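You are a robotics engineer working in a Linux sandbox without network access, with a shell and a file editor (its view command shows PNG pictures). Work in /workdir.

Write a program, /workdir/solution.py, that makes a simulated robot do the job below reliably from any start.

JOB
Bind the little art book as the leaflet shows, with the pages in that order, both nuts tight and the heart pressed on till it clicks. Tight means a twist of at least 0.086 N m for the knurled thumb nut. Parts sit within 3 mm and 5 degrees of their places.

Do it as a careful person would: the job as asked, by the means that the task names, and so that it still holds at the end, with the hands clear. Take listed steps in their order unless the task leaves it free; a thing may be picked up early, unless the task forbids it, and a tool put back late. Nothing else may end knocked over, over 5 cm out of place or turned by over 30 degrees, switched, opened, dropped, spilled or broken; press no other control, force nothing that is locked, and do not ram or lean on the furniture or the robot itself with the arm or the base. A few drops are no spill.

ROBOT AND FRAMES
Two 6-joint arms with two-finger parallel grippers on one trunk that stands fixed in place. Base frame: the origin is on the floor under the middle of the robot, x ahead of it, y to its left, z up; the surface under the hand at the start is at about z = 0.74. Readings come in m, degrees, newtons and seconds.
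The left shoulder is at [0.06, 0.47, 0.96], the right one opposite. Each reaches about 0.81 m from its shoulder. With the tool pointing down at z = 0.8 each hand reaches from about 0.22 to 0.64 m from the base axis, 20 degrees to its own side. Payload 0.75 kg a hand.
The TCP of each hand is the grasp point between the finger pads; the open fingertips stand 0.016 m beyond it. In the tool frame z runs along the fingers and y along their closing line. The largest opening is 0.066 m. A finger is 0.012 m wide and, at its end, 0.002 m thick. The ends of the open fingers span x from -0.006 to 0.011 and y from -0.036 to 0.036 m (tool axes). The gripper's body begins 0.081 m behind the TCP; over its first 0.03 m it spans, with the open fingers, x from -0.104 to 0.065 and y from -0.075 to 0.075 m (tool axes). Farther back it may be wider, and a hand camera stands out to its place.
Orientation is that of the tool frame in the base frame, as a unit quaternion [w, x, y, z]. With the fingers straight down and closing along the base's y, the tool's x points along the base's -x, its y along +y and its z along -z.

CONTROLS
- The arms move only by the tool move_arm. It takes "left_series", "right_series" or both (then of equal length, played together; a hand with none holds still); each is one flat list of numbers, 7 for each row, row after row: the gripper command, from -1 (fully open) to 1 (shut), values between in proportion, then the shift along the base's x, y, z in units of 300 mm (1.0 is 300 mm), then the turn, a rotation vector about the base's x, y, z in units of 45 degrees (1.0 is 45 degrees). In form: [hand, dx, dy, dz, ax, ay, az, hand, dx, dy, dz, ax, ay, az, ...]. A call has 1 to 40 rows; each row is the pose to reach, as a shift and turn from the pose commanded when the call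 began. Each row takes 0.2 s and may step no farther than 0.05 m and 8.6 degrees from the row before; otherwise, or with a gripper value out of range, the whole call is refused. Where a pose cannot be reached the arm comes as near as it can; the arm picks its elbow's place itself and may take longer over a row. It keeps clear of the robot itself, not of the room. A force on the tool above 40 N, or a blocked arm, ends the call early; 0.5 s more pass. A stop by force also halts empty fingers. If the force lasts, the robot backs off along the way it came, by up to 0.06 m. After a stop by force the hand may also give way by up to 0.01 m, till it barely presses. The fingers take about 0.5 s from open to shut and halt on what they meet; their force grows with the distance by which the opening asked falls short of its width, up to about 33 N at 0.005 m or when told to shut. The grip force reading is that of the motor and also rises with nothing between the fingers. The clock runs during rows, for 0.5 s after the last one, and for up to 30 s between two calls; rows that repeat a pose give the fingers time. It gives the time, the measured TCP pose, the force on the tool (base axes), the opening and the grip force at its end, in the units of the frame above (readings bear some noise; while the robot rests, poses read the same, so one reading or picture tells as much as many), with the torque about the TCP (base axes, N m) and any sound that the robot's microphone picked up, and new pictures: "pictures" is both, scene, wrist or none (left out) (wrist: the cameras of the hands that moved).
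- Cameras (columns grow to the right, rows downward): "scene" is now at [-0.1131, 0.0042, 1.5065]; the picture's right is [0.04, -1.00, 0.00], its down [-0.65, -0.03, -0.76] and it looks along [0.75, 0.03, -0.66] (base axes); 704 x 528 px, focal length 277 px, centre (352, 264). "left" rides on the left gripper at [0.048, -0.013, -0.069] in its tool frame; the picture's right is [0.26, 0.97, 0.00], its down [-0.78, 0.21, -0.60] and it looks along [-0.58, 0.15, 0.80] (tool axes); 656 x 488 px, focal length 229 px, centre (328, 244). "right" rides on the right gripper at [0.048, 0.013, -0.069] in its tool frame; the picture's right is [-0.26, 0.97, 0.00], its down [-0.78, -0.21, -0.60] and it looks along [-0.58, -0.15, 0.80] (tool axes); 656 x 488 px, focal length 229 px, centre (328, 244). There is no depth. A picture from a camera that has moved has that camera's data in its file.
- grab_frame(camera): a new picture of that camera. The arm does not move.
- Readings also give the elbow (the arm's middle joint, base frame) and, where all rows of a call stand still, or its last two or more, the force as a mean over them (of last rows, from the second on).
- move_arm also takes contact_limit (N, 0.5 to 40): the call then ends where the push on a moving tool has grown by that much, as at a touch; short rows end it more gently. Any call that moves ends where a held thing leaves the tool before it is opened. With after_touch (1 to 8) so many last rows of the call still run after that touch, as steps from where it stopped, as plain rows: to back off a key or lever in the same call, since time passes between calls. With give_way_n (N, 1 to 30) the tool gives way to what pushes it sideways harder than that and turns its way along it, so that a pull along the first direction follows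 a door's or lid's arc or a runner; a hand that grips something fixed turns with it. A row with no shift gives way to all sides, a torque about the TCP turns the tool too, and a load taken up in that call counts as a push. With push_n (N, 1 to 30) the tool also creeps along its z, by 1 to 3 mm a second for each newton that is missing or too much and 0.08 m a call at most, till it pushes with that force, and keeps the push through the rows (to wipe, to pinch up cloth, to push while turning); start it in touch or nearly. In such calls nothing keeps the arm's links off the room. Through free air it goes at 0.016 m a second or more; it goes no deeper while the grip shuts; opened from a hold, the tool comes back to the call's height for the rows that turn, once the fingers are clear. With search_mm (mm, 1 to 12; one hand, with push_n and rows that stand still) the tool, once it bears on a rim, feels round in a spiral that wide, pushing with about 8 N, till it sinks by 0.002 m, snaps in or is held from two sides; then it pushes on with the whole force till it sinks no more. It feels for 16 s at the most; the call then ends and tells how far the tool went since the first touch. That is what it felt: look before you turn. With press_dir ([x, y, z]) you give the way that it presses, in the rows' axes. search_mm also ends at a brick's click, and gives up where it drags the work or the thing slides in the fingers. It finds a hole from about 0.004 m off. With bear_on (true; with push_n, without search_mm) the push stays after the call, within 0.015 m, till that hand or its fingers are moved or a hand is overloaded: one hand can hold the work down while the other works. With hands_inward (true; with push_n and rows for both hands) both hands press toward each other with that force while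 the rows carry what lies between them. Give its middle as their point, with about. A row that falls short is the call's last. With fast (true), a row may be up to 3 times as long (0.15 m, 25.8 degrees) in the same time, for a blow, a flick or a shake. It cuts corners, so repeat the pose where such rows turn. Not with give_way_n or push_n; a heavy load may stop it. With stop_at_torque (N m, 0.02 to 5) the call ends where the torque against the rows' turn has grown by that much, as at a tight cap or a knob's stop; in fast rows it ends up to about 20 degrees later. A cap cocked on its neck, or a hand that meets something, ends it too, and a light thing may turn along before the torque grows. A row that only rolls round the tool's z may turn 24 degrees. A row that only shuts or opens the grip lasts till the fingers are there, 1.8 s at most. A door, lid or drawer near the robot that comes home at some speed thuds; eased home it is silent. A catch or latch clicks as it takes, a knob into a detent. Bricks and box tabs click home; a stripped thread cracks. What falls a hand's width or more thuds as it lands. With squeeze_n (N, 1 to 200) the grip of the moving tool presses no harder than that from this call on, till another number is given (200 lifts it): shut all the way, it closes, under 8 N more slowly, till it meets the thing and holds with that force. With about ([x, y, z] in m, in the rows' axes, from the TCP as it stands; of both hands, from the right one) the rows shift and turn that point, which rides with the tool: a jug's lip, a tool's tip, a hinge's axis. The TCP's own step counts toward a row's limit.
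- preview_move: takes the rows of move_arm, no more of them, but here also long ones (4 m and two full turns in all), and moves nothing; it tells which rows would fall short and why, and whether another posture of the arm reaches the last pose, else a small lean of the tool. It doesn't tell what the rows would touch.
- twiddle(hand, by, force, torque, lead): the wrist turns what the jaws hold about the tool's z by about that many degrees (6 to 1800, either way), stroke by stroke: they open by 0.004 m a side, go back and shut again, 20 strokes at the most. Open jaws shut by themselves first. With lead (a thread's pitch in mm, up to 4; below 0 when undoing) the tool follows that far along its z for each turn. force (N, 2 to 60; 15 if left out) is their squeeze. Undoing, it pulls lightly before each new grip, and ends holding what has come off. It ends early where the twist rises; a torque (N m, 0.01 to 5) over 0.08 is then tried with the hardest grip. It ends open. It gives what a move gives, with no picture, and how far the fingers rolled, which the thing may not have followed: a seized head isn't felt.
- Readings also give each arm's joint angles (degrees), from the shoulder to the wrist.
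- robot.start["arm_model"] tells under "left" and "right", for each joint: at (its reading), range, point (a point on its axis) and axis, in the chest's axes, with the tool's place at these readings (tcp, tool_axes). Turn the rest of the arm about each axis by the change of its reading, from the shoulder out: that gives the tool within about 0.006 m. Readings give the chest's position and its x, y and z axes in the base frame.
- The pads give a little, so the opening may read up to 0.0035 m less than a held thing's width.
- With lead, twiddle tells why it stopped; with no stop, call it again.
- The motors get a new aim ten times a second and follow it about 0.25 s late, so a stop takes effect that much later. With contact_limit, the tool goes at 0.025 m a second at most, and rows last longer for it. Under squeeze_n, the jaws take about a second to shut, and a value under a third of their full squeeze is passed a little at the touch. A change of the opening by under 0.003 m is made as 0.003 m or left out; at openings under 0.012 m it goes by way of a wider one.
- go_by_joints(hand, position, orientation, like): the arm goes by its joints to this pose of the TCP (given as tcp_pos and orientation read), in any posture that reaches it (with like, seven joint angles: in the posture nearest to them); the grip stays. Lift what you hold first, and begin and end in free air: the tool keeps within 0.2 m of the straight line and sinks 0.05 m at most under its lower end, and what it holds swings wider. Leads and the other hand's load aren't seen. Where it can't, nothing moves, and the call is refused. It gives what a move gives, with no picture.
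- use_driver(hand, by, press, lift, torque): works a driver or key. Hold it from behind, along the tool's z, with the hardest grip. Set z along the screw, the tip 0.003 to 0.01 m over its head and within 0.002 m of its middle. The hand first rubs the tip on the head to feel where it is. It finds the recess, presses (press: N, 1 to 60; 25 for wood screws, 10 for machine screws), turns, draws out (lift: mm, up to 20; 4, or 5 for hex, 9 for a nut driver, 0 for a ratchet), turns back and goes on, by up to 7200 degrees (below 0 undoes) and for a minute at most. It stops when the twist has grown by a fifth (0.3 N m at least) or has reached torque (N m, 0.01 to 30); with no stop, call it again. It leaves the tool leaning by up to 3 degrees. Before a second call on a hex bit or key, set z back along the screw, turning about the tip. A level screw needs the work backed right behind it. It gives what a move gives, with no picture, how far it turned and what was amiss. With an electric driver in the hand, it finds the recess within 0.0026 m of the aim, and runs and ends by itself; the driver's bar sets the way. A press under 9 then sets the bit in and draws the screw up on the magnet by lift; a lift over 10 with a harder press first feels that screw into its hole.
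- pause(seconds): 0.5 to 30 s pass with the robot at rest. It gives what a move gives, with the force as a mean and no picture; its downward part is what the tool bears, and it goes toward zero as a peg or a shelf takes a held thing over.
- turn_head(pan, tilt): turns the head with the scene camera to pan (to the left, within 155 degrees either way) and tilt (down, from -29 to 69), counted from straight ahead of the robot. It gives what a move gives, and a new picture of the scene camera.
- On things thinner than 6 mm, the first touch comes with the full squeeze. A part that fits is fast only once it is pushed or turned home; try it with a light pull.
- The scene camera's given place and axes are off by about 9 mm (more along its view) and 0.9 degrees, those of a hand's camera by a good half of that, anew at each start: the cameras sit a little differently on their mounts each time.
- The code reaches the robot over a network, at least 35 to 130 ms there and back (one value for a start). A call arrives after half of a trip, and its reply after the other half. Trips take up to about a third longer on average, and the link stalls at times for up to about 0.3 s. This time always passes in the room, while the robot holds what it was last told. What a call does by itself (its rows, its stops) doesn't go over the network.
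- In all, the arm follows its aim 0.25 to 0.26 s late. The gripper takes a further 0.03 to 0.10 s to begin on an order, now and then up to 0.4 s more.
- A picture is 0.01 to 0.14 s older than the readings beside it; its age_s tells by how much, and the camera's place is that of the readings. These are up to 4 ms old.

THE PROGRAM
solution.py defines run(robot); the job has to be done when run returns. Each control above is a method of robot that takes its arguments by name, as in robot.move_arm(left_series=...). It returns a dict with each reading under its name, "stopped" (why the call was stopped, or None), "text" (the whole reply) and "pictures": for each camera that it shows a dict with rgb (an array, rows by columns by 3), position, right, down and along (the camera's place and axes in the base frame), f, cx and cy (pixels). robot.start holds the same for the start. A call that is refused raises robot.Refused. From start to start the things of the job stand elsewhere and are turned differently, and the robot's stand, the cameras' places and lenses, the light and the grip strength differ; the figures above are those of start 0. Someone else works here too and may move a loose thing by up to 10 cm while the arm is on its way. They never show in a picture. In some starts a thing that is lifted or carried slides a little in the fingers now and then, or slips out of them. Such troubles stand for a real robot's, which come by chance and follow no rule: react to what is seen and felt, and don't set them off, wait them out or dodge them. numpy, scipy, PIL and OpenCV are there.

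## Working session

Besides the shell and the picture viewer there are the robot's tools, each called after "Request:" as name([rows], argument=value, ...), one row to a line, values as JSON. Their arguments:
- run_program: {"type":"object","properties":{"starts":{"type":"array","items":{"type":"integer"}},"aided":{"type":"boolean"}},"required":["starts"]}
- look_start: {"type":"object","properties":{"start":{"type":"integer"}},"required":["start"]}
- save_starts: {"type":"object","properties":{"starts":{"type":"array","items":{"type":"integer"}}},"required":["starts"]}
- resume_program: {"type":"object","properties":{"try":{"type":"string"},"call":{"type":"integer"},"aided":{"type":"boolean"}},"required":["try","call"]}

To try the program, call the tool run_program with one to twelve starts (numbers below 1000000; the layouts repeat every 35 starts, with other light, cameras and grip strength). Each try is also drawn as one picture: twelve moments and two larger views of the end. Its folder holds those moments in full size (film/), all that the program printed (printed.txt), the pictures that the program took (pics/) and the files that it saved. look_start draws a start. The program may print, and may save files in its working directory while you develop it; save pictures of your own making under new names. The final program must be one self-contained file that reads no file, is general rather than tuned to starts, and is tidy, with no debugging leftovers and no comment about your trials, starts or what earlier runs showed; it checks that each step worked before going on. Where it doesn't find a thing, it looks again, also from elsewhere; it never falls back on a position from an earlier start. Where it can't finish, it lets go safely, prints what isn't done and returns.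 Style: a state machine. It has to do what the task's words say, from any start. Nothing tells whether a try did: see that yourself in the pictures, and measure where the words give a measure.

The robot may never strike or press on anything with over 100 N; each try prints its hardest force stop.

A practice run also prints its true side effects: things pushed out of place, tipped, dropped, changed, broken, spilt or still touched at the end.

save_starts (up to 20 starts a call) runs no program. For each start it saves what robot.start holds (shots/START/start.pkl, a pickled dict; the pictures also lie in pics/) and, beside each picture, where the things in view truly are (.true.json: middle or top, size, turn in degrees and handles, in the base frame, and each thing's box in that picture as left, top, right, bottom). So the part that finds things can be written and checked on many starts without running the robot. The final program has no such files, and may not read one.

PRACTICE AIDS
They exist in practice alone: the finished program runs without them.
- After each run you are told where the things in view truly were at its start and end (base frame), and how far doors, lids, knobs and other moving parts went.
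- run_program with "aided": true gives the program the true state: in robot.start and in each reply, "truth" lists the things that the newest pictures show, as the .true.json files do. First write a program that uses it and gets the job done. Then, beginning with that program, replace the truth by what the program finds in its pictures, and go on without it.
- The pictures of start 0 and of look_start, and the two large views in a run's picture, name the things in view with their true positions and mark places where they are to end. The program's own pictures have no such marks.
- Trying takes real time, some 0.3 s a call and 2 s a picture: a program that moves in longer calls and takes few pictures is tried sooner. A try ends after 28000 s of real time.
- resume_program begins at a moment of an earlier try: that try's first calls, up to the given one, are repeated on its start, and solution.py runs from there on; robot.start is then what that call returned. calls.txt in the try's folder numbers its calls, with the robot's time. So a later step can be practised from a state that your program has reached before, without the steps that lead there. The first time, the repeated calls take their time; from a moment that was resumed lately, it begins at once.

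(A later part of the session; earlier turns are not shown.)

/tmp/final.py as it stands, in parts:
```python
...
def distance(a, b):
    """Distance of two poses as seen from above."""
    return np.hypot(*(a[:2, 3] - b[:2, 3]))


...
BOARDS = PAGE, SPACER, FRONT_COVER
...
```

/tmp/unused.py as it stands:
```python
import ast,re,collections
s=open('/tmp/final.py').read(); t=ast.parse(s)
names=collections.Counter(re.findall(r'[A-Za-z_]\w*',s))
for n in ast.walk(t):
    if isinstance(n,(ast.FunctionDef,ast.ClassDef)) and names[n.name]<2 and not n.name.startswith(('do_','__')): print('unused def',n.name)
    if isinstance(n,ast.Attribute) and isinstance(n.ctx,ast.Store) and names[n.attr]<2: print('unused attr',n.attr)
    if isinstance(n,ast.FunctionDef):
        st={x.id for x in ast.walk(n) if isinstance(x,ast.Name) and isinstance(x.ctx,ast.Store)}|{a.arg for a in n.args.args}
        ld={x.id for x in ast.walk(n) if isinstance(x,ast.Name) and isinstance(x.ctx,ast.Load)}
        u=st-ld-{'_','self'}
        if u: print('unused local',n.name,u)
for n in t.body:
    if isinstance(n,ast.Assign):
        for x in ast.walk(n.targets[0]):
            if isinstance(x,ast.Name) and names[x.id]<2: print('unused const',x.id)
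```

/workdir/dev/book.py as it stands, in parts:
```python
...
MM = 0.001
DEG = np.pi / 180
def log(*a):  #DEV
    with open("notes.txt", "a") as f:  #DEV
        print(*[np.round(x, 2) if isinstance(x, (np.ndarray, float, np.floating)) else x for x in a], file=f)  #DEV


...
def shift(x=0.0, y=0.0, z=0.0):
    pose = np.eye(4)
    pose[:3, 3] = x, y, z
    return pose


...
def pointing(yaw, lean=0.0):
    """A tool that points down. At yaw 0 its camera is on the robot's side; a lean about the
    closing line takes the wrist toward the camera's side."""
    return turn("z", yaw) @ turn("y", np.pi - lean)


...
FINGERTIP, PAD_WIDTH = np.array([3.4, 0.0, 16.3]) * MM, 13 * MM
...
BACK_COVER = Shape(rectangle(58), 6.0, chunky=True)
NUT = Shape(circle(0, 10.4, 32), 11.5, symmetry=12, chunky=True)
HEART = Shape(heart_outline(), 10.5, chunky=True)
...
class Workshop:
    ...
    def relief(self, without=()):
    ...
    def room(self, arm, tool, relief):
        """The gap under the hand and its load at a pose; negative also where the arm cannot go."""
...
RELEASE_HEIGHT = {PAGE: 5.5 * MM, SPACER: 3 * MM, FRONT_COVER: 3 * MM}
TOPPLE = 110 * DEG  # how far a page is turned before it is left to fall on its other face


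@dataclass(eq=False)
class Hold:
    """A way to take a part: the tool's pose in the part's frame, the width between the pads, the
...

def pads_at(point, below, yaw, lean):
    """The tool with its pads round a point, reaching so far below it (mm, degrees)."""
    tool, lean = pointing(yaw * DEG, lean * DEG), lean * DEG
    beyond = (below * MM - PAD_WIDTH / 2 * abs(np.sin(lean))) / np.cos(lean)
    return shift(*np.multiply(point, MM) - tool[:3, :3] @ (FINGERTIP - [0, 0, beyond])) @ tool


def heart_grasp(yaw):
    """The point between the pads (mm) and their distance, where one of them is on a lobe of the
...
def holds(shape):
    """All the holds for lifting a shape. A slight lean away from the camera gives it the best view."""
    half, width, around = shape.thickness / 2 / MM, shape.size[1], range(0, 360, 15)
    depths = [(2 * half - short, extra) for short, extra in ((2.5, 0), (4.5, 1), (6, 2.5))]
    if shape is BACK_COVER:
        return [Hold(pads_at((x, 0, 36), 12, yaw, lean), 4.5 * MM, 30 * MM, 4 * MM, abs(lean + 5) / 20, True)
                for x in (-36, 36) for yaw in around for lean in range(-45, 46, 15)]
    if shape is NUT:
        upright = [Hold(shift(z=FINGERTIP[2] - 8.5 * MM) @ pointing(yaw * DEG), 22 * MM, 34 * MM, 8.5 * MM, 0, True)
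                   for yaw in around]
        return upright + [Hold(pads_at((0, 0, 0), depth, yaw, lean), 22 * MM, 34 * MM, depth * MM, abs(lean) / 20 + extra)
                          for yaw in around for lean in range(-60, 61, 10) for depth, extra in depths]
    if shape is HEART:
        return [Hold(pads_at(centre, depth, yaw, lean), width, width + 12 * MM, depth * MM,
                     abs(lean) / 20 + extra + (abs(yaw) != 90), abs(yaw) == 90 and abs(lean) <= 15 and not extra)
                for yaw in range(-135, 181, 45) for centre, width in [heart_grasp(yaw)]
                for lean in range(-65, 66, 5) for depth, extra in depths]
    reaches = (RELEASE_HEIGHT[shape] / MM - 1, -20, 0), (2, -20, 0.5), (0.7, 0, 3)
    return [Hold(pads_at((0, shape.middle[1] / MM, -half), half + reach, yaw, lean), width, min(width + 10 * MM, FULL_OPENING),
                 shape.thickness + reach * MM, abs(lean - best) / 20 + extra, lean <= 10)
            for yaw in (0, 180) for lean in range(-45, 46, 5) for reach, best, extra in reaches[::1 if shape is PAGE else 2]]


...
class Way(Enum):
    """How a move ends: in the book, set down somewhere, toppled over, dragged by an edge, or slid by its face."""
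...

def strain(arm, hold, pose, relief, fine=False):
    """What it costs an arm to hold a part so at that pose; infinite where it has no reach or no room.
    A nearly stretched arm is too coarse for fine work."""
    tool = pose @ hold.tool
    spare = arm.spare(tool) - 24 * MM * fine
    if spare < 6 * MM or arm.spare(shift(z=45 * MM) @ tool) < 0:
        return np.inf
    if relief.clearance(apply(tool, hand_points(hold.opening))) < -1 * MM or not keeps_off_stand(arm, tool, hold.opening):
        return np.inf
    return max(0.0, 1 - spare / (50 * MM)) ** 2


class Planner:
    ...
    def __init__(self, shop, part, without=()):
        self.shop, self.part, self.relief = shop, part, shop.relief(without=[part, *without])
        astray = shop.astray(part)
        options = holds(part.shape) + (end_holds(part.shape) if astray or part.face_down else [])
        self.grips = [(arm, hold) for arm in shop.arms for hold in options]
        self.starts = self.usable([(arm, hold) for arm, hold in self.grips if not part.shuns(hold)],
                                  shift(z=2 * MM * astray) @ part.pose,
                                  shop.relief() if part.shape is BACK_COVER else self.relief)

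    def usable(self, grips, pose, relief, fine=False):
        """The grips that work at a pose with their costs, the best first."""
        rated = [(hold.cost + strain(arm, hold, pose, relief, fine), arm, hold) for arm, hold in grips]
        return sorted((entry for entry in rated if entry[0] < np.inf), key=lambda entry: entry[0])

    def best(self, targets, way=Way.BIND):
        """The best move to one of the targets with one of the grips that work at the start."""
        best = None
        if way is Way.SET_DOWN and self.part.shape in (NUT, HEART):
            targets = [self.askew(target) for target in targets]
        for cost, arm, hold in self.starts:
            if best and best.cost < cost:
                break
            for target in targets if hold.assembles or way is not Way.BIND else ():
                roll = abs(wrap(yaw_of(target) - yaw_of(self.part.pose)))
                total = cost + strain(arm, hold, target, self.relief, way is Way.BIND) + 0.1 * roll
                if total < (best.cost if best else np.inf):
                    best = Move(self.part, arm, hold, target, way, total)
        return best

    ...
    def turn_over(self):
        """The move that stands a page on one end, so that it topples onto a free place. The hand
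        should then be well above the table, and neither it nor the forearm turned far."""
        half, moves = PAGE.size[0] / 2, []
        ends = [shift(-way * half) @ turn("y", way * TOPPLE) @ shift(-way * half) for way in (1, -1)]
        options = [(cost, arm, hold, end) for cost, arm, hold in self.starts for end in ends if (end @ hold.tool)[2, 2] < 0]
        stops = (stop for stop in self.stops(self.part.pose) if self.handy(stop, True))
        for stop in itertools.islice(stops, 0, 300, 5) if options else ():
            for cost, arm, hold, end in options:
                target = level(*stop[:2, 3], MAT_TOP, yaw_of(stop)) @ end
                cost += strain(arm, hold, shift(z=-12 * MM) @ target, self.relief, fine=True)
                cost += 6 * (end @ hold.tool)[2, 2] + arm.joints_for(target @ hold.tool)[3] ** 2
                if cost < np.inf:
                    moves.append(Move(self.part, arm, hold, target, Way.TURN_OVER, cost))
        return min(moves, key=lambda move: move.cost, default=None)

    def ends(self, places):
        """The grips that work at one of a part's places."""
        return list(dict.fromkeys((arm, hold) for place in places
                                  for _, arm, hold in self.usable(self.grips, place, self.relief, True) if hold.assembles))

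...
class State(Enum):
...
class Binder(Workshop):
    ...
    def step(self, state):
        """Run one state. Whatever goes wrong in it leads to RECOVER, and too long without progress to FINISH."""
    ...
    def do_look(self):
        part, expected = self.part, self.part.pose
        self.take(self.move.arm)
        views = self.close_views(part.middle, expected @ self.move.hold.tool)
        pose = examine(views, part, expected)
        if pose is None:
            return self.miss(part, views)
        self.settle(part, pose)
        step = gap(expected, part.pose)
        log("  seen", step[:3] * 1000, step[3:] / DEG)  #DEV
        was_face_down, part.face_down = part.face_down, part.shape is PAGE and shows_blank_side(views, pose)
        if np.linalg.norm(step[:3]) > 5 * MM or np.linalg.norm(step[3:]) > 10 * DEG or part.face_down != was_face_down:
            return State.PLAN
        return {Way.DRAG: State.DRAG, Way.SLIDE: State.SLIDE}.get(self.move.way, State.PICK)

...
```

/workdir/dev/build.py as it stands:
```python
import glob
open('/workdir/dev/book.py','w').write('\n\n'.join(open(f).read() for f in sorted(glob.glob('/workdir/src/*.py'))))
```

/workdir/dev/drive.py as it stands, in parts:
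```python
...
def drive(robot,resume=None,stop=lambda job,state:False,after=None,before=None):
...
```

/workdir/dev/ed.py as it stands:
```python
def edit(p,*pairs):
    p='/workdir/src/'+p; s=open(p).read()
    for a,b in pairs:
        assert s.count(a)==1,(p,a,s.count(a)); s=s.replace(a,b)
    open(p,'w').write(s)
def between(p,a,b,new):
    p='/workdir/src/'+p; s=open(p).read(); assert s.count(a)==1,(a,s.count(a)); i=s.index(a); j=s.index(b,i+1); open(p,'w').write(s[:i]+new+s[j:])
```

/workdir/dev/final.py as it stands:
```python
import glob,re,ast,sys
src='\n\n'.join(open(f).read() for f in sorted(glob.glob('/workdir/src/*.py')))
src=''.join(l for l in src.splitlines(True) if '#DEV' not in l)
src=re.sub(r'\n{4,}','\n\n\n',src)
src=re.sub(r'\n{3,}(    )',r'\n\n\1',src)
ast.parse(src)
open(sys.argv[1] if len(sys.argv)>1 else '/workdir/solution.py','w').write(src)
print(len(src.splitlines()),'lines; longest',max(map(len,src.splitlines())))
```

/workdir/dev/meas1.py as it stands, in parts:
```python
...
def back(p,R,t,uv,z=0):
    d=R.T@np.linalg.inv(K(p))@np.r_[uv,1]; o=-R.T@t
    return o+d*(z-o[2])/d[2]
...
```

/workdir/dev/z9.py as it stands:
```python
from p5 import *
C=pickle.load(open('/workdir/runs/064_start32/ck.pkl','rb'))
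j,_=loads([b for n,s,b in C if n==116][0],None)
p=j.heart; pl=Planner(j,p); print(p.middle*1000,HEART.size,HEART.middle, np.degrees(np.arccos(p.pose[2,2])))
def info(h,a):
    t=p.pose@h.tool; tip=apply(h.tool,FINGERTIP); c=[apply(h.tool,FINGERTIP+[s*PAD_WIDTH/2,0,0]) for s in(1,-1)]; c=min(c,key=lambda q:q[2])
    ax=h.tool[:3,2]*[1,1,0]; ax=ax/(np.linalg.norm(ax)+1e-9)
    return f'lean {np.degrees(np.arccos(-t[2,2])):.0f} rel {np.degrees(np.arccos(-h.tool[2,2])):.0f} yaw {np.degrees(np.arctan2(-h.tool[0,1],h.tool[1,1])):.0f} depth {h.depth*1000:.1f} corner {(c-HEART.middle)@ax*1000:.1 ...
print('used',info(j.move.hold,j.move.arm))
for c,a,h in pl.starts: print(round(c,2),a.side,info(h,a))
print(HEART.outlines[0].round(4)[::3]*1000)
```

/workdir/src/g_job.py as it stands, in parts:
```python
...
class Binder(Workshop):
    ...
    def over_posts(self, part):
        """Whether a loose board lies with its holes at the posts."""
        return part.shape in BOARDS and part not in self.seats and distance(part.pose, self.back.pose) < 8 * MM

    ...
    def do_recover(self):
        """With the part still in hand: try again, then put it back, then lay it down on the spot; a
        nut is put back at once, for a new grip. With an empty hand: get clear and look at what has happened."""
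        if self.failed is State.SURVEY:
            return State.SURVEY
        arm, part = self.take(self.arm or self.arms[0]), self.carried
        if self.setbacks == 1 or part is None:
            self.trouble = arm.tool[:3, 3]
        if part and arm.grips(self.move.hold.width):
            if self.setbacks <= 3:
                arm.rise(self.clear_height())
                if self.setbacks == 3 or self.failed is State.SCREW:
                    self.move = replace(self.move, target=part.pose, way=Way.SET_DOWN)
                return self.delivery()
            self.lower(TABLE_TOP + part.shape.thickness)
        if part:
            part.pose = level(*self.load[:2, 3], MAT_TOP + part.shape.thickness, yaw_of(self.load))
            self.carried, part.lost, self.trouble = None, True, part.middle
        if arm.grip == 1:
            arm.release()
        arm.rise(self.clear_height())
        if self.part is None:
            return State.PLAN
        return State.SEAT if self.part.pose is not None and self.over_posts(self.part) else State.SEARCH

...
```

```bash
cd /workdir; python3 - <<'E'
import sys; sys.path.insert(0,'/workdir/dev')
from ed import *
edit('f_plan.py',
('''def pads_at(point, below, yaw, lean):
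    """The tool with its pads round a point, reaching so far below it (mm, degrees)."""
    tool, lean = pointing(yaw * DEG, lean * DEG), lean * DEG
    beyond = (below * MM - PAD_WIDTH / 2 * abs(np.sin(lean))) / np.cos(lean)
    return shift(*np.multiply(point, MM) - tool[:3, :3] @ (FINGERTIP - [0, 0, beyond])) @ tool
''','''def pads_at(point, below, yaw, lean, ahead=0.0):
    """The tool with its pads round a point, reaching so far below it (mm, degrees). Leaning pads that do not
    reach deep have to stand somewhat ahead, or a round part would shoot out from between them."""
    tool, lean = pointing(yaw * DEG, lean * DEG), lean * DEG
    beyond = (below * MM - PAD_WIDTH / 2 * abs(np.sin(lean))) / np.cos(lean)
    point = (point + ahead * tool[:3, 2] * [1, 1, 0]) * MM
    return shift(*point - tool[:3, :3] @ (FINGERTIP - [0, 0, beyond])) @ tool
'''),
('''    depths = [(2 * half - short, extra) for short, extra in ((2.5, 0), (4.5, 1), (6, 2.5))]
''','''    depths = [(2 * half - short, ahead, extra) for short, ahead, extra in ((2.5, 0, 0), (4.5, 2.5, 1), (6, 4.5, 2.5))]
'''),
('''        return upright + [Hold(pads_at((0, 0, 0), depth, yaw, lean), 22 * MM, 34 * MM, depth * MM, abs(lean) / 20 + extra)
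                          for yaw in around for lean in range(-60, 61, 10) for depth, extra in depths]
''','''        return upright + [Hold(pads_at((0, 0, 0), depth, yaw, lean, ahead), 22 * MM, 34 * MM, depth * MM, abs(lean) / 20 + extra)
                          for yaw in around for lean in range(-60, 61, 10) for depth, ahead, extra in depths]
'''),
('''pads_at(centre, depth, yaw, lean), width''','''pads_at(centre, depth, yaw, lean, ahead), width'''),
('''for lean in range(-65, 66, 5) for depth, extra in depths]''','''for lean in range(-70, 71, 5) for depth, ahead, extra in depths]'''),
('''def strain(arm, hold, pose, relief, fine=False):
    """What it costs an arm to hold a part so at that pose; infinite where it has no reach or no room.
    A nearly stretched arm is too coarse for fine work."""
    tool = pose @ hold.tool
    spare = arm.spare(tool) - 24 * MM * fine
''','''def strain(arm, hold, pose, relief, reserve=0.0):
    """What it costs an arm to hold a part so at that pose; infinite where it has no room or too little reach."""
    tool = pose @ hold.tool
    spare = arm.spare(tool) - reserve
'''),
('''TOPPLE = 110 * DEG  # how far a page is turned before it is left to fall on its other face
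''','''TOPPLE = 110 * DEG  # how far a page is turned before it is left to fall on its other face
# Reserves of reach: a nearly stretched arm is too coarse for fine work, but will do for fetching a small part.
FINE, STRETCHED = 24 * MM, -8 * MM
'''),
('''                                  shop.relief() if part.shape is BACK_COVER else self.relief)

    def usable(self, grips, pose, relief, fine=False):''','''                                  shop.relief() if part.shape is BACK_COVER else self.relief,
                                  STRETCHED * (part.shape in (NUT, HEART)))

    def usable(self, grips, pose, relief, reserve=0.0):'''),
('''strain(arm, hold, pose, relief, fine), arm, hold)''','''strain(arm, hold, pose, relief, reserve), arm, hold)'''),
('''self.relief, way is Way.BIND) + 0.1 * roll''','''self.relief, FINE * (way is Way.BIND)) + 0.1 * roll'''),
('''@ target, self.relief, fine=True)''','''@ target, self.relief, FINE)'''),
('''self.usable(self.grips, place, self.relief, True)''','''self.usable(self.grips, place, self.relief, FINE)'''),
)
edit('g_job.py',
('''        if np.linalg.norm(step[:3]) > 5 * MM or np.linalg.norm(step[3:]) > 10 * DEG or part.face_down != was_face_down:
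            return State.PLAN
''','''        if (np.linalg.norm(step[:3]) > 5 * MM or np.linalg.norm(step[3:]) > 10 * DEG or part.face_down != was_face_down
                or self.arm.spare(part.pose @ self.move.hold.tool) < -4 * MM):
            return State.PLAN
'''))
E
python3 dev/build.py; grep -n "strain(\|usable(" dev/book.py | cut -c1-170; cd dev; python3 z9.py 2>&1 | head -8;  timeout 280 python3 p5.py 32
```

```text
1481:def strain(arm, hold, pose, relief, reserve=0.0):
1500:        self.starts = self.usable([(arm, hold) for arm, hold in self.grips if not part.shuns(hold)],
1505:    def usable(self, grips, pose, relief, reserve=0.0):
1507:        rated = [(hold.cost + strain(arm, hold, pose, relief, reserve), arm, hold) for arm, hold in grips]
1520:                total = cost + strain(arm, hold, target, self.relief, FINE * (way is Way.BIND)) + 0.1 * roll
1562:        return any(strain(arm, hold, pose, self.final_relief) < np.inf for arm, hold in self.grips if hold.assembles >= fine)
1586:                cost += strain(arm, hold, shift(z=-12 * MM) @ target, self.relief, FINE)
1595:                                  for _, arm, hold in self.usable(self.grips, place, self.relief, FINE) if hold.assembles))
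1604:            onward = self.usable(ends, stop, self.relief)
1623:                     for cost, arm, hold in self.usable(ends if self.starts else self.grips, stop, self.relief)]
1628:            for cost, arm, hold in self.usable(grips, part.pose, self.relief):
1630:                    if strain(arm, hold, stop, self.relief) == np.inf:
1646:            cost = strain(arm, hold, shift(z=3 * MM) @ part.pose, self.relief)
[661.38425633 -51.9150015  750.94913788] [0.02965882 0.02706046] [ 0.         -0.00240727  0.        ] 19.33784054549073
used lean 47 rel 65 yaw -135 depth 8.0 corner 3.9 spare -4 clear -0.2 w 25.7
5.96 right lean 47 rel 65 yaw -135 depth 6.0 corner 1.9 spare -0 clear 2.3 w 25.7
7.36 right lean 47 rel 65 yaw -135 depth 4.5 corner 0.5 spare 3 clear 4.1 w 25.7
[[ -0.3   5.9]
 [ -5.3  10.9]
 [-13.5   8.1]
 [-13.5  -0.9]
32 32 OK 22 4+27s site [364.  70.] -89 reach 51 margin 40
```

```bash
cd /workdir; python3 - <<'E'
import sys; sys.path.insert(0,'/workdir/dev')
from ed import *
between('f_plan.py','''        return [Hold(pads_at(centre, depth, yaw, lean, ahead)''','''    reaches = (RELEASE''','''        return [Hold(pads_at(centre, depth, yaw + skew, lean, ahead), width, width + 12 * MM, depth * MM,
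                     abs(lean) / 20 + abs(skew) / 20 + extra + (abs(yaw) != 90), abs(yaw) == 90 and abs(lean) <= 15 and not extra)
                for yaw in range(-135, 181, 45) for centre, width in [heart_grasp(yaw)]
                for lean in range(-70, 71, 5) for skew in ((0, -12, 12) if lean >= 40 else (0,)) for depth, ahead, extra in depths]
''')
E
python3 dev/build.py; cd dev; python3 z9.py 2>&1 | head -12; cd ..
cat > solution.py <<'E'
import sys; sys.path.insert(0,'/workdir/dev')
from drive import *
def run(robot): drive(robot)
E
cd dev; cp book.py /tmp/book_065.py; (nice timeout 1500 python3 p5.py $(seq 1 31) > /tmp/a.txt 2>&1 &)
```

```text
[661.38425633 -51.9150015  750.94913788] [0.02965882 0.02706046] [ 0.         -0.00240727  0.        ] 19.33784054549073
used lean 47 rel 65 yaw -135 depth 8.0 corner 3.9 spare -4 clear -0.2 w 25.7
5.96 right lean 47 rel 65 yaw -135 depth 6.0 corner 1.9 spare -0 clear 2.3 w 25.7
7.36 right lean 47 rel 65 yaw -135 depth 4.5 corner 0.5 spare 3 clear 4.1 w 25.7
[[ -0.3   5.9]
 [ -5.3  10.9]
 [-13.5   8.1]
 [-13.5  -0.9]
 [ -5.3  -9. ]
 [ -0.  -15.9]
 [  5.3  -9. ]
 [ 13.5  -0.9]
```

Request:
run_program(starts=[68,67,245])

```text
start 68: the program ran to its end; ended at 2697 s after 1672 calls; force stops 0; side effects: none; picture: runs/065_start68/film.png
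truly, at the start (base frame, m): back cover middle [0.545, 0.04, 0.777], turned -127.0 degrees; painted page middle [0.51, 0.191, 0.756], turned -90.0 degrees; spacer strip middle [0.355, -0.299, 0.755], turned -92.0 degrees; painted page middle [0.415, 0.339, 0.756], turned -94.0 degrees; spacer strip middle [0.401, -0.301, 0.755], turned -92.0 degrees; painted page middle [0.498, -0.159, 0.756], turned -90.0 degrees; spacer strip middle [0.447, -0.303, 0.755], turned -92.0 degrees; painted page middle [0.615, 0.332, 0.756], turned -94.0 degrees; spacer strip middle [0.493, -0.304, 0.755], turned -92.0 degrees; painted page middle [0.398, -0.156, 0.756], turned -90.0 degrees; spacer strip middle [0.539, -0.306, 0.755], turned -92.0 degrees; painted page middle [0.41, 0.194, 0.756], turned -94.0 degrees; spacer strip middle [0.585, -0.307, 0.755], turned -92.0 degrees; painted page middle [0.515, 0.335, 0.756], turned -90.0 degrees; spacer strip middle [0.631, -0.309, 0.755], turned -92.0 degrees; front cover middle [0.598, -0.163, 0.757], turned -92.0 degrees
truly, at the end (base frame, m): painted page middle [0.398, 0.089, 0.794], turned -169.0 degrees; front cover middle [0.398, 0.089, 0.801], turned -169.0 degrees; knurled thumb nut middle [0.437, 0.077, 0.806], turned 180.0 degrees; knurled thumb nut middle [0.366, 0.063, 0.806], turned -26.0 degrees; resin heart middle [0.397, 0.097, 0.806], turned -169.0 degrees
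Setback in SCREW: the nut has slid in the fingers.
Nut 1 holds against 0.26 N m.
Nut 2 holds against 0.26 N m.
Nut 1 holds against 0.26 N m.
The book is bound.

start 67: the program ran to its end; ended at 2426 s after 1612 calls; force stops 0; side effects: none; picture: runs/065_start67/film.png
truly, at the start (base frame, m): back cover middle [0.337, 0.15, 0.777], turned -159.0 degrees; painted page middle [0.473, 0.276, 0.756], turned -87.0 degrees; spacer strip middle [0.345, -0.221, 0.755], turned -89.0 degrees; painted page middle [0.371, 0.419, 0.756], turned -91.0 degrees; spacer strip middle [0.391, -0.22, 0.755], turned -89.0 degrees; painted page middle [0.48, -0.074, 0.756], turned -87.0 degrees; spacer strip middle [0.437, -0.219, 0.755], turned -89.0 degrees; painted page middle [0.571, 0.423, 0.756], turned -91.0 degrees; spacer strip middle [0.483, -0.218, 0.755], turned -89.0 degrees; painted page middle [0.38, -0.075, 0.756], turned -87.0 degrees; spacer strip middle [0.529, -0.218, 0.755], turned -89.0 degrees; painted page middle [0.373, 0.275, 0.756], turned -91.0 degrees; spacer strip middle [0.575, -0.217, 0.755], turned -89.0 degrees; painted page middle [0.471, 0.421, 0.756], turned -87.0 degrees; spacer strip middle [0.621, -0.216, 0.755], turned -89.0 degrees; front cover middle [0.58, -0.072, 0.757], turned -89.0 degrees
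truly, at the end (base frame, m): back cover middle [0.382, 0.103, 0.777], turned -124.0 degrees; painted page middle [0.382, 0.103, 0.755], turned -123.0 degrees; painted page middle [0.382, 0.104, 0.762], turned -124.0 degrees; painted page middle [0.382, 0.103, 0.768], turned -123.0 degrees; painted page middle [0.382, 0.103, 0.774], turned -123.0 degrees; painted page middle [0.381, 0.103, 0.781], turned -124.0 degrees; painted page middle [0.382, 0.104, 0.787], turned -124.0 degrees; painted page middle [0.382, 0.104, 0.794], turned -124.0 degrees; front cover middle [0.382, 0.104, 0.801], turned -124.0 degrees; knurled thumb nut middle [0.418, 0.122, 0.806], turned -180.0 degrees; knurled thumb nut middle [0.378, 0.062, 0.806], turned -30.0 degrees; resin heart middle [0.376, 0.108, 0.806], turned -126.0 degrees
Nut 2 holds against 0.28 N m.
Nut 1 holds against 0.35 N m.
Nut 2 holds against 0.17 N m.
The book is bound.

start 245: the program ran to its end; ended at 1807 s after 1046 calls; force stops 0; side effects: none; picture: runs/065_start245/film.png
truly, at the start (base frame, m): back cover middle [0.631, 0.186, 0.777], turned -95.0 degrees; painted page middle [0.527, 0.273, 0.756], turned -87.0 degrees; spacer strip middle [0.402, -0.226, 0.755], turned -89.0 degrees; painted page middle [0.424, 0.415, 0.756], turned -91.0 degrees; spacer strip middle [0.448, -0.225, 0.755], turned -89.0 degrees; painted page middle [0.536, -0.077, 0.756], turned -87.0 degrees; spacer strip middle [0.494, -0.223, 0.755], turned -89.0 degrees; painted page middle [0.624, 0.42, 0.756], turned -91.0 degrees; spacer strip middle [0.54, -0.222, 0.755], turned -89.0 degrees; painted page middle [0.436, -0.08, 0.756], turned -87.0 degrees; spacer strip middle [0.586,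 -0.221, 0.755], turned -89.0 degrees; painted page middle [0.427, 0.27, 0.756], turned -91.0 degrees; spacer strip middle [0.632, -0.22, 0.755], turned -89.0 degrees; painted page middle [0.524, 0.418, 0.756], turned -87.0 degrees; spacer strip middle [0.677, -0.219, 0.755], turned -89.0 degrees; front cover middle [0.636, -0.075, 0.757], turned -89.0 degrees
truly, at the end (base frame, m): back cover middle [0.41, 0.151, 0.777], turned -86.0 degrees; painted page middle [0.409, 0.152, 0.755], turned -86.0 degrees; painted page middle [0.409, 0.152, 0.762], turned -86.0 degrees; spacer strip middle [0.43, 0.153, 0.776], turned -86.0 degrees; painted page middle [0.41, 0.152, 0.768], turned -86.0 degrees; painted page middle [0.41, 0.152, 0.774], turned -86.0 degrees; painted page middle [0.436, -0.079, 0.756], turned -87.0 degrees; spacer strip middle [0.586, -0.221, 0.755], turned -89.0 degrees; painted page middle [0.428, 0.271, 0.756], turned -91.0 degrees; spacer strip middle [0.632, -0.22, 0.755], turned -89.0 degrees; painted page middle [0.524, 0.418, 0.756], turned -87.0 degrees; spacer strip middle [0.678, -0.219, 0.755], turned -89.0 degrees; front cover middle [0.636, -0.075, 0.757], turned -89.0 degrees; knurled thumb nut middle [0.493, 0.164, 0.752], turned 122.0 degrees; knurled thumb nut middle [0.532, 0.172, 0.752], turned 138.0 degrees; resin heart middle [0.494, 0.123, 0.751], turned 83.0 degrees
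Setback in THREAD: a move was cut short: stopped in row 4 (left hand): the held thing left the tool; the commanded pose is now the measured one.
The orange page cannot be found. Not done: yellow page, green page, red page, spacer, spacer, spacer, spacer, front cover, nut, nut, heart.
```

```bash
cd /workdir; cat /tmp/a.txt | cut -c1-200; grep -n "SETBACK\|searched\|STOPPED" runs/065_start245/notes.txt | cut -c1-200; n=$(grep -n "SETBACK" runs/065_start245/notes.txt | head -1 | cut -d: -f1); sed -n "$((n-14)),\$p" runs/065_start245/notes.txt | cut -c1-170 | head -70
```

```text
1 1 OK 19 9+17s site [384.  73.] -88 reach 41 margin 130
2 2 OK 21 9+25s site [306.  90.] -94 reach 99 margin 40
3 3 OK 20 3+13s site [324.  48.] -89 reach 54 margin 40
4 4 OK 22 4+16s site [348. 333.] -90 reach 116 margin 70
5 5 OK 22 8+20s site [330.  72.] -92 reach 72 margin 70
6 6 OK 21 5+29s site [352.  63.] -88 reach 52 margin 40
7 7 OK 22 14+29s site [377. 263.] -82 reach 124 margin 148
8 8 OK 21 8+18s site [341. 113.] -89 reach 98 margin 40
9 9 OK 23 2+33s site [339.  53.] -92 reach 52 margin 70
10 10 OK 23 3+18s site [386.  75.] -92 reach 40 margin 115
11 11 OK 23 3+25s site [320.  41.] -91 reach 49 margin 85
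12 12 OK 21 2+16s site [334. -63.] -88 reach 62 margin 70
13 13 OK 22 2+23s site [322.  50.] -87 reach 55 margin 40
14 14 OK 22 4+25s site [331.  52.] -90 reach 52 margin 40
15 15 OK 22 9+22s site [355. 102.] -93 reach 83 margin 130
16 16 OK 20 8+18s site [316. 137.] -87 reach 131 margin 70
17 17 OK 22 6+20s site [384. 285.] -91 reach 123 margin 100
18 18 OK 22 7+21s site [400. 265.] -88 reach 132 margin 130
19 19 OK 24 7+34s site [398. 261.] -90 reach 126 margin 115
20 20 FAIL 70 3+3s site [363.  63.] -90 reach 45 margin 70 fr:r20D47/66[369, -73] fr:r20D3/66[369, -73] fr:r20D3/66[369, -73] fr:r20D3/66[369, -73] fr:r20D1/66[369, -73] fr:r20D7/66[369, -73] fr:r20D0
21 21 OK 24 5+18s site [376. 102.] -91 reach 69 margin 40
22 22 OK 20 4+12s site [316.  38.] -89 reach 51 margin 55
23 23 OK 23 8+21s site [325.  66.] -91 reach 68 margin 100
24 24 OK 23 6+19s site [375. 271.] -92 reach 124 margin 85
Traceback (most recent call last):
  File "/workdir/dev/p5.py", line 32, in <module>
    t1=time.time(); site=choose_site(w); t1=time.time()-t1; w.site=site
                         ~~~~~~~~~~~^^^
  File "/workdir/dev/book.py", line 1723, in choose_site
    and bool(abs(wrap(yaw_of(shop.back.pose) - yaw_of(shop.mat))) < 25 * DEG))
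                      ~~~~~~^^^^^^^^^^^^^^^^
  File "/workdir/dev/book.py", line 81, in yaw_of
    return np.arctan2(pose[1, 0], pose[0, 0])
                      ~~~~^^^^^^
TypeError: 'NoneType' object is not subscriptable
592:   STOPPED stopped in row 4 (left hand): the held thing left the tool; the commanded pose is now the measured one []
593:SETBACK THREAD Setback('a move was cut short: stopped in row 4 (left hand): the held thing left the tool; the commanded pose is now the measured one') 
616:  searched 0.12 5 ['orange page', 'spacer']
688:  searched 0.25 11 ['orange page', 'spacer']
811:  searched 0.9 26 ['orange page', 'spacer']
855:  searched 0.12 5 ['orange page', 'spacer']
927:  searched 0.25 11 ['orange page']
968:  searched 0.12 5 ['orange page']
982:  searched 0.25 11 ['orange page']
1002:  searched 0.9 29 ['orange page']
1013:  searched 0.12 5 ['orange page']
1027:  searched 0.25 11 ['orange page']
1047:  searched 0.9 29 ['orange page']
  gripped 17.3 13.6
  lifted 17.3
@ 735 THREAD 741
  in hand 46 0.85 [ 0.07 -0.17 -0.1  -0.47  0.12 -0.54]
  beside 49.88 [ 42. -18.  20.] 0.0
  in hand 26 0.49 [ 0.44 -0.26  0.8   0.21 -1.73 -0.11]
  posts [0.71 0.59] [ 0.43  0.27 -0.61] 0.72
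      home 1.5 [ -4.82  -2.98 -15.34]
      home 0.7 [-1.49 -0.73 -8.86]
      home 0.35 [-0.8  -0.28 -4.17]
      home 0.25 [-0.19  0.23 -2.66]
      home 0.25 [ 0.6   0.33 -0.07]
    homed left 2.7 [ 0.6   0.33 -0.07] [-0.3   0.04  0.34]
   STOPPED stopped in row 4 (left hand): the held thing left the tool; the commanded pose is now the measured one []
SETBACK THREAD Setback('a move was cut short: stopped in row 4 (left hand): the held thing left the tool; the commanded pose is now the measured one') 
@ 744 RECOVER 752
@ 747 SEARCH 753
   examine orange page 2 72 0.45 [2.5  0.01] [423.07 155.03 772.47] [ -0.34  -0.07 -86.17]
   examine nut 3 49 0.6 [3.03] [526.32 175.45 756.29] [-9.65  9.21 16.49]
   examine nut 3 57 0.59 [2.45] [487.24 165.62 757.13] [3.85 5.04 0.29]
   examine heart 5 87 0.56 [2.9] [484.63 125.72 757.16] [-4.94 -1.8  82.44]
   tilt spacer 83.63 (np.int64(48), np.float64(0.40336134453781514))
   examine spacer 2 23 0.19 [0.35 2.46] [329.45  27.22 753.41] [ 0.02  0.14 89.87]
   tilt orange page 27.7 (np.int64(70), np.float64(0.2928870292887029))
   examine orange page 3 76 0.33 [2.5  0.16] [422.13 155.31 763.75] [-10.14   0.4  -86.13]
   tilt spacer 83.63 (np.int64(48), np.float64(0.40336134453781514))
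   examine spacer 2 23 0.19 [0.35 2.46] [329.45  27.22 753.41] [ 0.02  0.14 89.87]
   tilt orange page 27.7 (np.int64(70), np.float64(0.2928870292887029))
   examine orange page 3 76 0.33 [2.5  0.16] [422.13 155.31 763.75] [-10.14   0.4  -86.13]
   tilt spacer 83.0 (np.int64(16), np.float64(0.21052631578947367))
   examine spacer 1 11 0.14 [0.13 3.21] [331.88 -21.81 776.  ] [-0.   -0.03 89.91]
   tilt orange page 31.02 (np.int64(34), np.float64(0.19767441860465115))
   examine orange page 2 72 0.45 [2.5  0.01] [423.07 155.   772.65] [ -0.06   0.02 -86.14]
   tilt spacer 83.63 (np.int64(28), np.float64(0.3684210526315789))
   examine spacer 1 16 0.21 [0.21 3.21] [332.95   0.19 786.  ] [-0.   -0.   90.09]
   tilt orange page 34.88 (np.int64(62), np.float64(0.3502824858757062))
   examine orange page 2 44 0.27 [2.5  1.49] [404.56 154.09 775.84] [  8.98   0.12 -85.88]
  searched 0.12 5 ['orange page', 'spacer']
   examine yellow page 2 99 0.87 [7.05 1.98] [449.16 -75.09 755.1 ] [  0.29  -0.06 -86.69]
   examine green page 6 317 0.71 [8.68 1.98] [441.07 272.5  755.4 ] [  0.3    0.19 -90.6 ]
   examine nut 5 81 0.55 [2.91] [526.61 173.81 756.48] [ 1.79  7.24 16.6 ]
   examine nut 5 91 0.6 [2.77] [486.89 165.79 756.77] [-0.21  2.28  0.29]
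   examine heart 5 76 0.49 [2.91] [484.69 125.75 757.14] [-4.96 -1.93 82.62]
   tilt spacer 80.63 (np.int64(51), np.float64(0.2383177570093458))
   examine spacer 3 20 0.09 [0.8  2.99] [329.66 327.68 749.84] [-0.47  2.32 90.31]
   tilt spacer 84.2 (np.int64(39), np.float64(0.34513274336283184))
   examine spacer 2 26 0.22 [0.27 2.41] [329.36  19.52 752.9 ] [ 0.07 -0.16 89.96]
   tilt spacer 68.69 (np.int64(1), np.float64(0.00819672131147541))
   examine spacer 2 3 0.02 [0.99 2.73] [225.19 274.08 754.11] [ -0.05  -0.   174.28]
   tilt orange page 25.07 (np.int64(84), np.float64(0.3088235294117647))
   examine orange page 4 57 0.21 [2.5  0.16] [424.94 155.48 756.24] [ -4.05  -4.6  -86.92]
   tilt spacer 109.97 (np.int64(26), np.float64(0.37142857142857144))
   examine spacer 1 9 0.18 [2.25 0.83] [621.62 -74.06 752.73] [ 0.53  6.07 90.31]
   tilt spacer 80.63 (np.int64(51), np.float64(0.2383177570093458))
   examine spacer 3 20 0.09 [0.8  2.99] [329.66 327.68 749.84] [-0.47  2.32 90.31]
   tilt spacer 84.2 (np.int64(39), np.float64(0.34513274336283184))
   examine spacer 2 26 0.22 [0.27 2.41] [329.36  19.52 752.9 ] [ 0.07 -0.16 89.96]
   tilt spacer 31.44 (np.int64(18), np.float64(0.2727272727272727))
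   examine spacer 1 16 0.39 [1.77 3.03] [669.7  -88.96 754.21] [-0.72 -0.14 91.15]
   tilt spacer 68.69 (np.int64(1), np.float64(0.00819672131147541))
   examine spacer 2 3 0.02 [0.99 2.73] [225.19 274.08 754.11] [ -0.05  -0.   174.28]
   tilt orange page 25.07 (np.int64(84), np.float64(0.3088235294117647))
   examine orange page 4 57 0.21 [2.5  0.16] [424.94 155.48 756.24] [ -4.05  -4.6  -86.92]
   tilt spacer 39.08 (np.int64(79), np.float64(0.34649122807017546))
   examine spacer 3 34 0.15 [0.53 3.03] [761.03  75.58 770.42] [-2.75 -0.91 90.41]
   tilt spacer 87.67 (np.int64(149), np.float64(0.40710382513661203))
   examine spacer 5 58 0.16 [0.41 3.13] [774.07 300.22 765.5 ] [ -5.22 -11.47  97.88]
   tilt spacer 79.92 (np.int64(50), np.float64(0.228310502283105))
   examine spacer 3 17 0.09 [0.96 2.84] [334.25 336.14 776.  ] [ 0.   -0.   89.86]
   tilt spacer 2.57 (np.int64(44), np.float64(0.3283582089552239))
```

View /workdir/runs/065_start245/film.png

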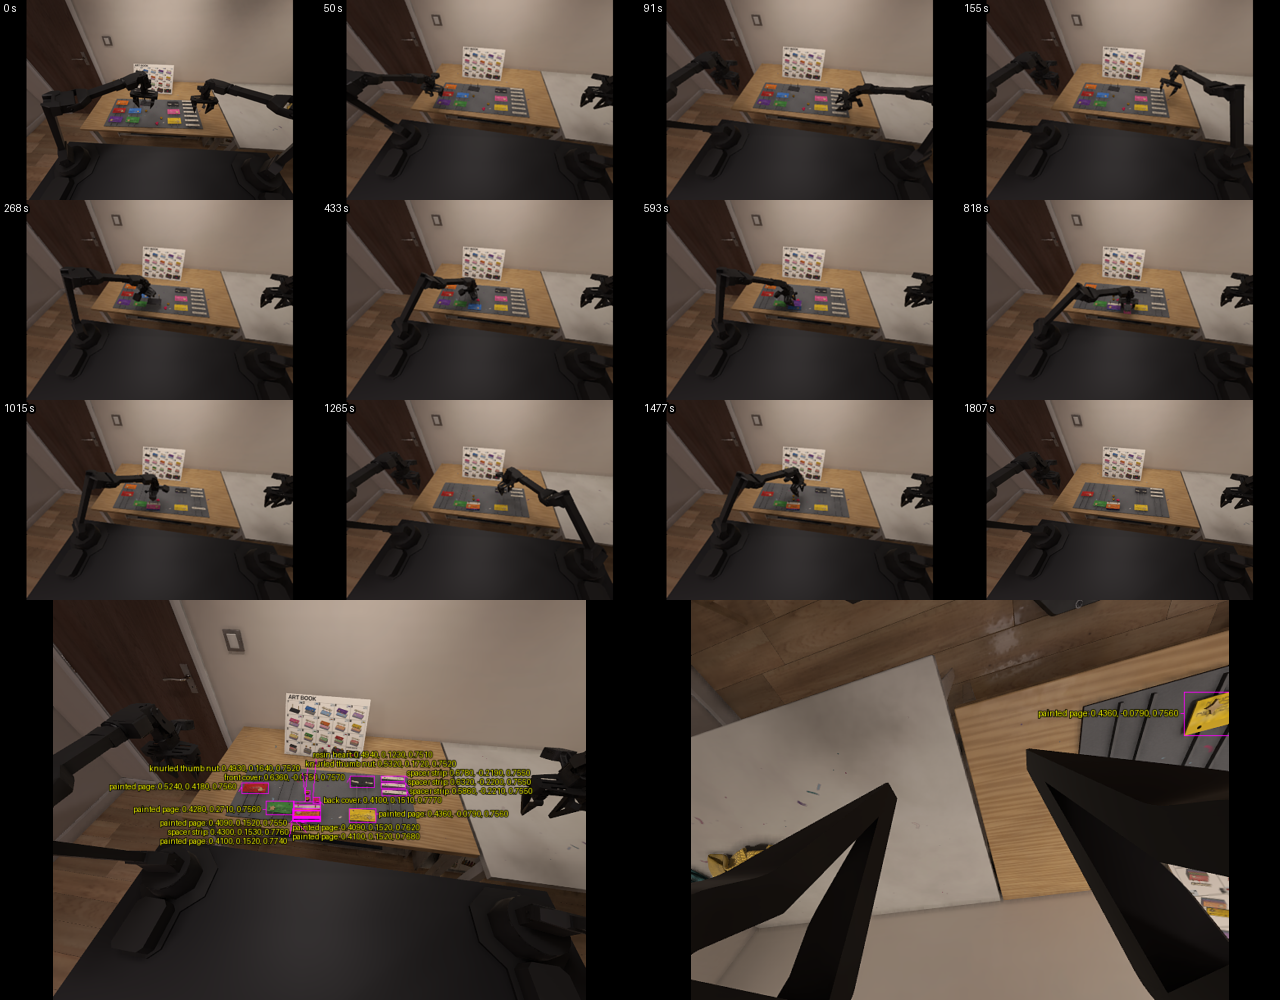

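```bash
cd /workdir; pkill -f p5.py; sed -n 915,945p runs/065_start245/notes.txt | cut -c1-140; sed -n '/    def do_thread/,/    def touch/p' src/g_job.py | grep -v "#DEV"; grep -n "def board_on_posts\|def on_the_posts\|def .*posts" src/g_job.py
```

```text
   tilt spacer 1.71 (np.int64(148), np.float64(0.7789473684210526))
   examine spacer 3 148 0.78 [3.59 3.18] [ 672.99 -218.78  754.21] [-1.65  0.45 90.46]
   tilt spacer 17.29 (np.int64(23), np.float64(0.3194444444444444))
   examine spacer 1 23 0.3 [0.18 2.81] [ 431.24 -174.76  786.05] [-0.   -0.02  1.35]
   tilt spacer 69.7 (np.int64(59), np.float64(0.3881578947368421))
   examine spacer 2 32 0.23 [2.09 2.76] [736.67  96.23 782.96] [-3.65  5.13 80.7 ]
   tilt spacer 6.98 (np.int64(46), np.float64(0.6052631578947368))
   examine spacer 1 46 0.61 [0.14 2.73] [ 606.86 -183.39  774.77] [ 5.3   4.55 86.85]
   tilt spacer 1.44 (np.int64(72), np.float64(0.9473684210526315))
   examine spacer 1 72 0.95 [6.83 3.09] [ 575.77 -214.11  760.45] [ 0.54 -1.33 92.05]
   tilt orange page 22.44 (np.int64(71), np.float64(0.4127906976744186))
   examine orange page 2 33 0.21 [2.5  0.08] [425.73 151.97 785.71] [  1.19  -1.41 -85.79]
  searched 0.25 11 ['orange page']
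@ 861 LOCATE 929
   tilt orange page 0.28 (np.int64(79), np.float64(0.47878787878787876))
   examine orange page 2 75 0.45 [2.5  0.03] [422.89 155.14 772.82] [ -0.1   -0.14 -86.05]
   tilt orange page 0.31 (np.int64(77), np.float64(0.4666666666666667))
   examine orange page 2 76 0.46 [2.5  0.03] [422.89 155.13 772.82] [ -0.14  -0.08 -86.05]
   tilt orange page 38.13 (np.int64(45), np.float64(0.27439024390243905))
   examine orange page 2 22 0.14 [2.49 0.38] [413.46 152.9  780.49] [ 13.93   8.82 -76.79]
   tilt orange page 34.81 (np.int64(51), np.float64(0.3072289156626506))
   examine orange page 2 7 0.04 [2.48 0.85] [413.06 151.33 773.93] [  4.69  -0.45 -97.07]
   tilt orange page 0.28 (np.int64(81), np.float64(0.4909090909090909))
   examine orange page 2 78 0.47 [2.5  0.02] [422.9  155.15 772.68] [ -0.33  -0.15 -86.04]
   tilt orange page 57.9 (np.int64(48), np.float64(0.2857142857142857))
   examine orange page 2 6 0.04 [2.4  0.01] [433.47 165.81 775.75] [ -2.06   1.34 -59.61]
   tilt orange page 36.55 (np.int64(47), np.float64(0.2781065088757396))
   examine orange page 2 7 0.04 [2.47 0.42] [410.1  159.37 775.33] [  4.38  -3.13 -71.62]
   tilt orange page 40.32 (np.int64(43), np.float64(0.2606060606060606))
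   examine orange page 2 6 0.04 [2.48 0.87] [412.65 149.91 773.2 ] [  3.12  -0.63 -97.92]
   tilt orange page 0.26 (np.int64(76), np.float64(0.46060606060606063))
    def do_thread(self):
        """Put a board over the tips, past the step where the posts widen, and down to the stack."""
        arm, over = self.arm, self.facing(self.move.target)
        self.beside_posts(self.tips @ over)
        tips = self.aim_at_posts(self.in_hand())
        arm.home_in(shift(z=1.5 * MM) @ tips @ over, self.held, 0.6 * MM)
        start, lowest = (tips @ over)[2, 3], (self.stack_top @ over)[2, 3] + RELEASE_HEIGHT[self.part.shape]
        if not self.work_down(start - 4 * MM, 3 * MM, wiggles=1):
            raise Setback("the holes have missed the posts")
        if self.work_down(np.clip(lowest, start - 10 * MM, start - 8 * MM), 4 * MM, wiggles=3):
            self.work_down(lowest, 7 * MM, wiggles=2)
        if self.part is self.front:
            arm.wiggle(2.5 * DEG)  # It ends at the step, and may rest there on one side unfelt.
        self.place_book(self.load @ inverse(over))
        self.let_go(self.stack_top @ over)
        return State.SEAT

    def on_posts(self, views, seat):
        """Find the board in work on the posts, on its seat or caught above it; None if it is not there."""
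        fits = [fit(views, self.part, shift(z=rise) @ seat, ANYHOW, (12, 8, 4, 2, 2))
                for rise in np.arange(0, self.tips[2, 3] - seat[2, 3] + 5 * MM, 8 * MM)]
        pose, count, share = max(fits, key=lambda found: found[1])
        there = count >= 25 and share > 0.45 and distance(pose, seat) < 8 * MM and abs(gap(seat, pose)[5]) < 8 * DEG
        return pose if there else None

    def do_seat(self):
        """Check that a board has gone all the way down the posts, and help it if it has not."""
        part, over = self.part, self.facing(self.part.pose)
        seat = self.stack_top @ over

        def down(pose):
            return (apply(pose, POSTS)[:, 2] - seat[2, 3]).max() < 2.2 * MM

        self.take(self.arm or self.best_arm(part.middle)).set_opening(FULL_OPENING)
        views = [self.snap()]
        pose = self.on_posts(views, seat)
        if pose is None or not down(pose):
            views = self.book_views(apply(seat, part.shape.middle))
            pose = self.on_posts(views, seat)
        if pose is None:
            self.helps, part.on_posts = self.helps + 1, False
            return self.miss(part, views) if self.helps < 3 else State.LOCATE
        if down(pose):
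            self.place_book(pose @ inverse(over))
            self.bind(part, over)
            self.find_posts(views[-1])
            return State.PLAN
        part.pose, part.lost, part.on_posts = pose, False, True
        self.helps += 1
        if self.helps > 2:
            return State.PLAN
        arm = self.touch(pose[:3, 3])
        for _ in range(2):
            arm.sink(arm.tool[2, 3] - seat[2, 3] - FINGERTIP[2] + 2 * MM)
            arm.wiggle(7 * DEG)
        arm.ease()
        arm.rise(self.clear_height())
        return State.SEAT

    def touch(self, point):
193:    def over_posts(self, part):
352:    def find_posts(self, view, posts=POSTS):
382:    def aim_at_posts(self, view, posts=POSTS):
391:    def beside_posts(self, goal, posts=POSTS):
445:    def on_posts(self, views, seat):
```

```bash
cd /workdir; python3 - <<'E'
import sys; sys.path.insert(0,'/workdir/dev')
from ed import *
edit('g_job.py',
('''    def over_posts(self, part):
        """Whether a loose board lies with its holes at the posts."""
        return part.shape in BOARDS and part not in self.seats and distance(part.pose, self.back.pose) < 8 * MM
''','''    def over_posts(self, part, within=8 * MM):
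        """Whether a loose board lies with its holes at the posts."""
        return part.shape in BOARDS and part not in self.seats and distance(part.pose, self.back.pose) < within
'''),
('''        nut is put back at once, for a new grip. With an empty hand: get clear and look at what has happened."""''',
'''        nut is put back at once, for a new grip. With an empty hand: get clear and look at what has happened,
        first on the posts if a board may have fallen onto them."""'''),
('''self.over_posts(self.part) else State.SEARCH''','''self.over_posts(self.part, 25 * MM) else State.SEARCH'''))
E
python3 dev/build.py && python3 dev/final.py && python3 dev/final.py /tmp/final.py && python3 /tmp/unused.py; python3 -c "import ast;ast.parse(open('solution.py').read());print('ok')"; grep -c "DEV\|log(" solution.py; wc -l solution.py; cp solution.py old/solution_066.py; cp -r src old/src_066; pgrep -fa python | head
```

```text
2450 lines; longest 131
2450 lines; longest 131
unused local glide {'extra'}
unused local by_shifting {'places'}
ok
6
2450 solution.py
```

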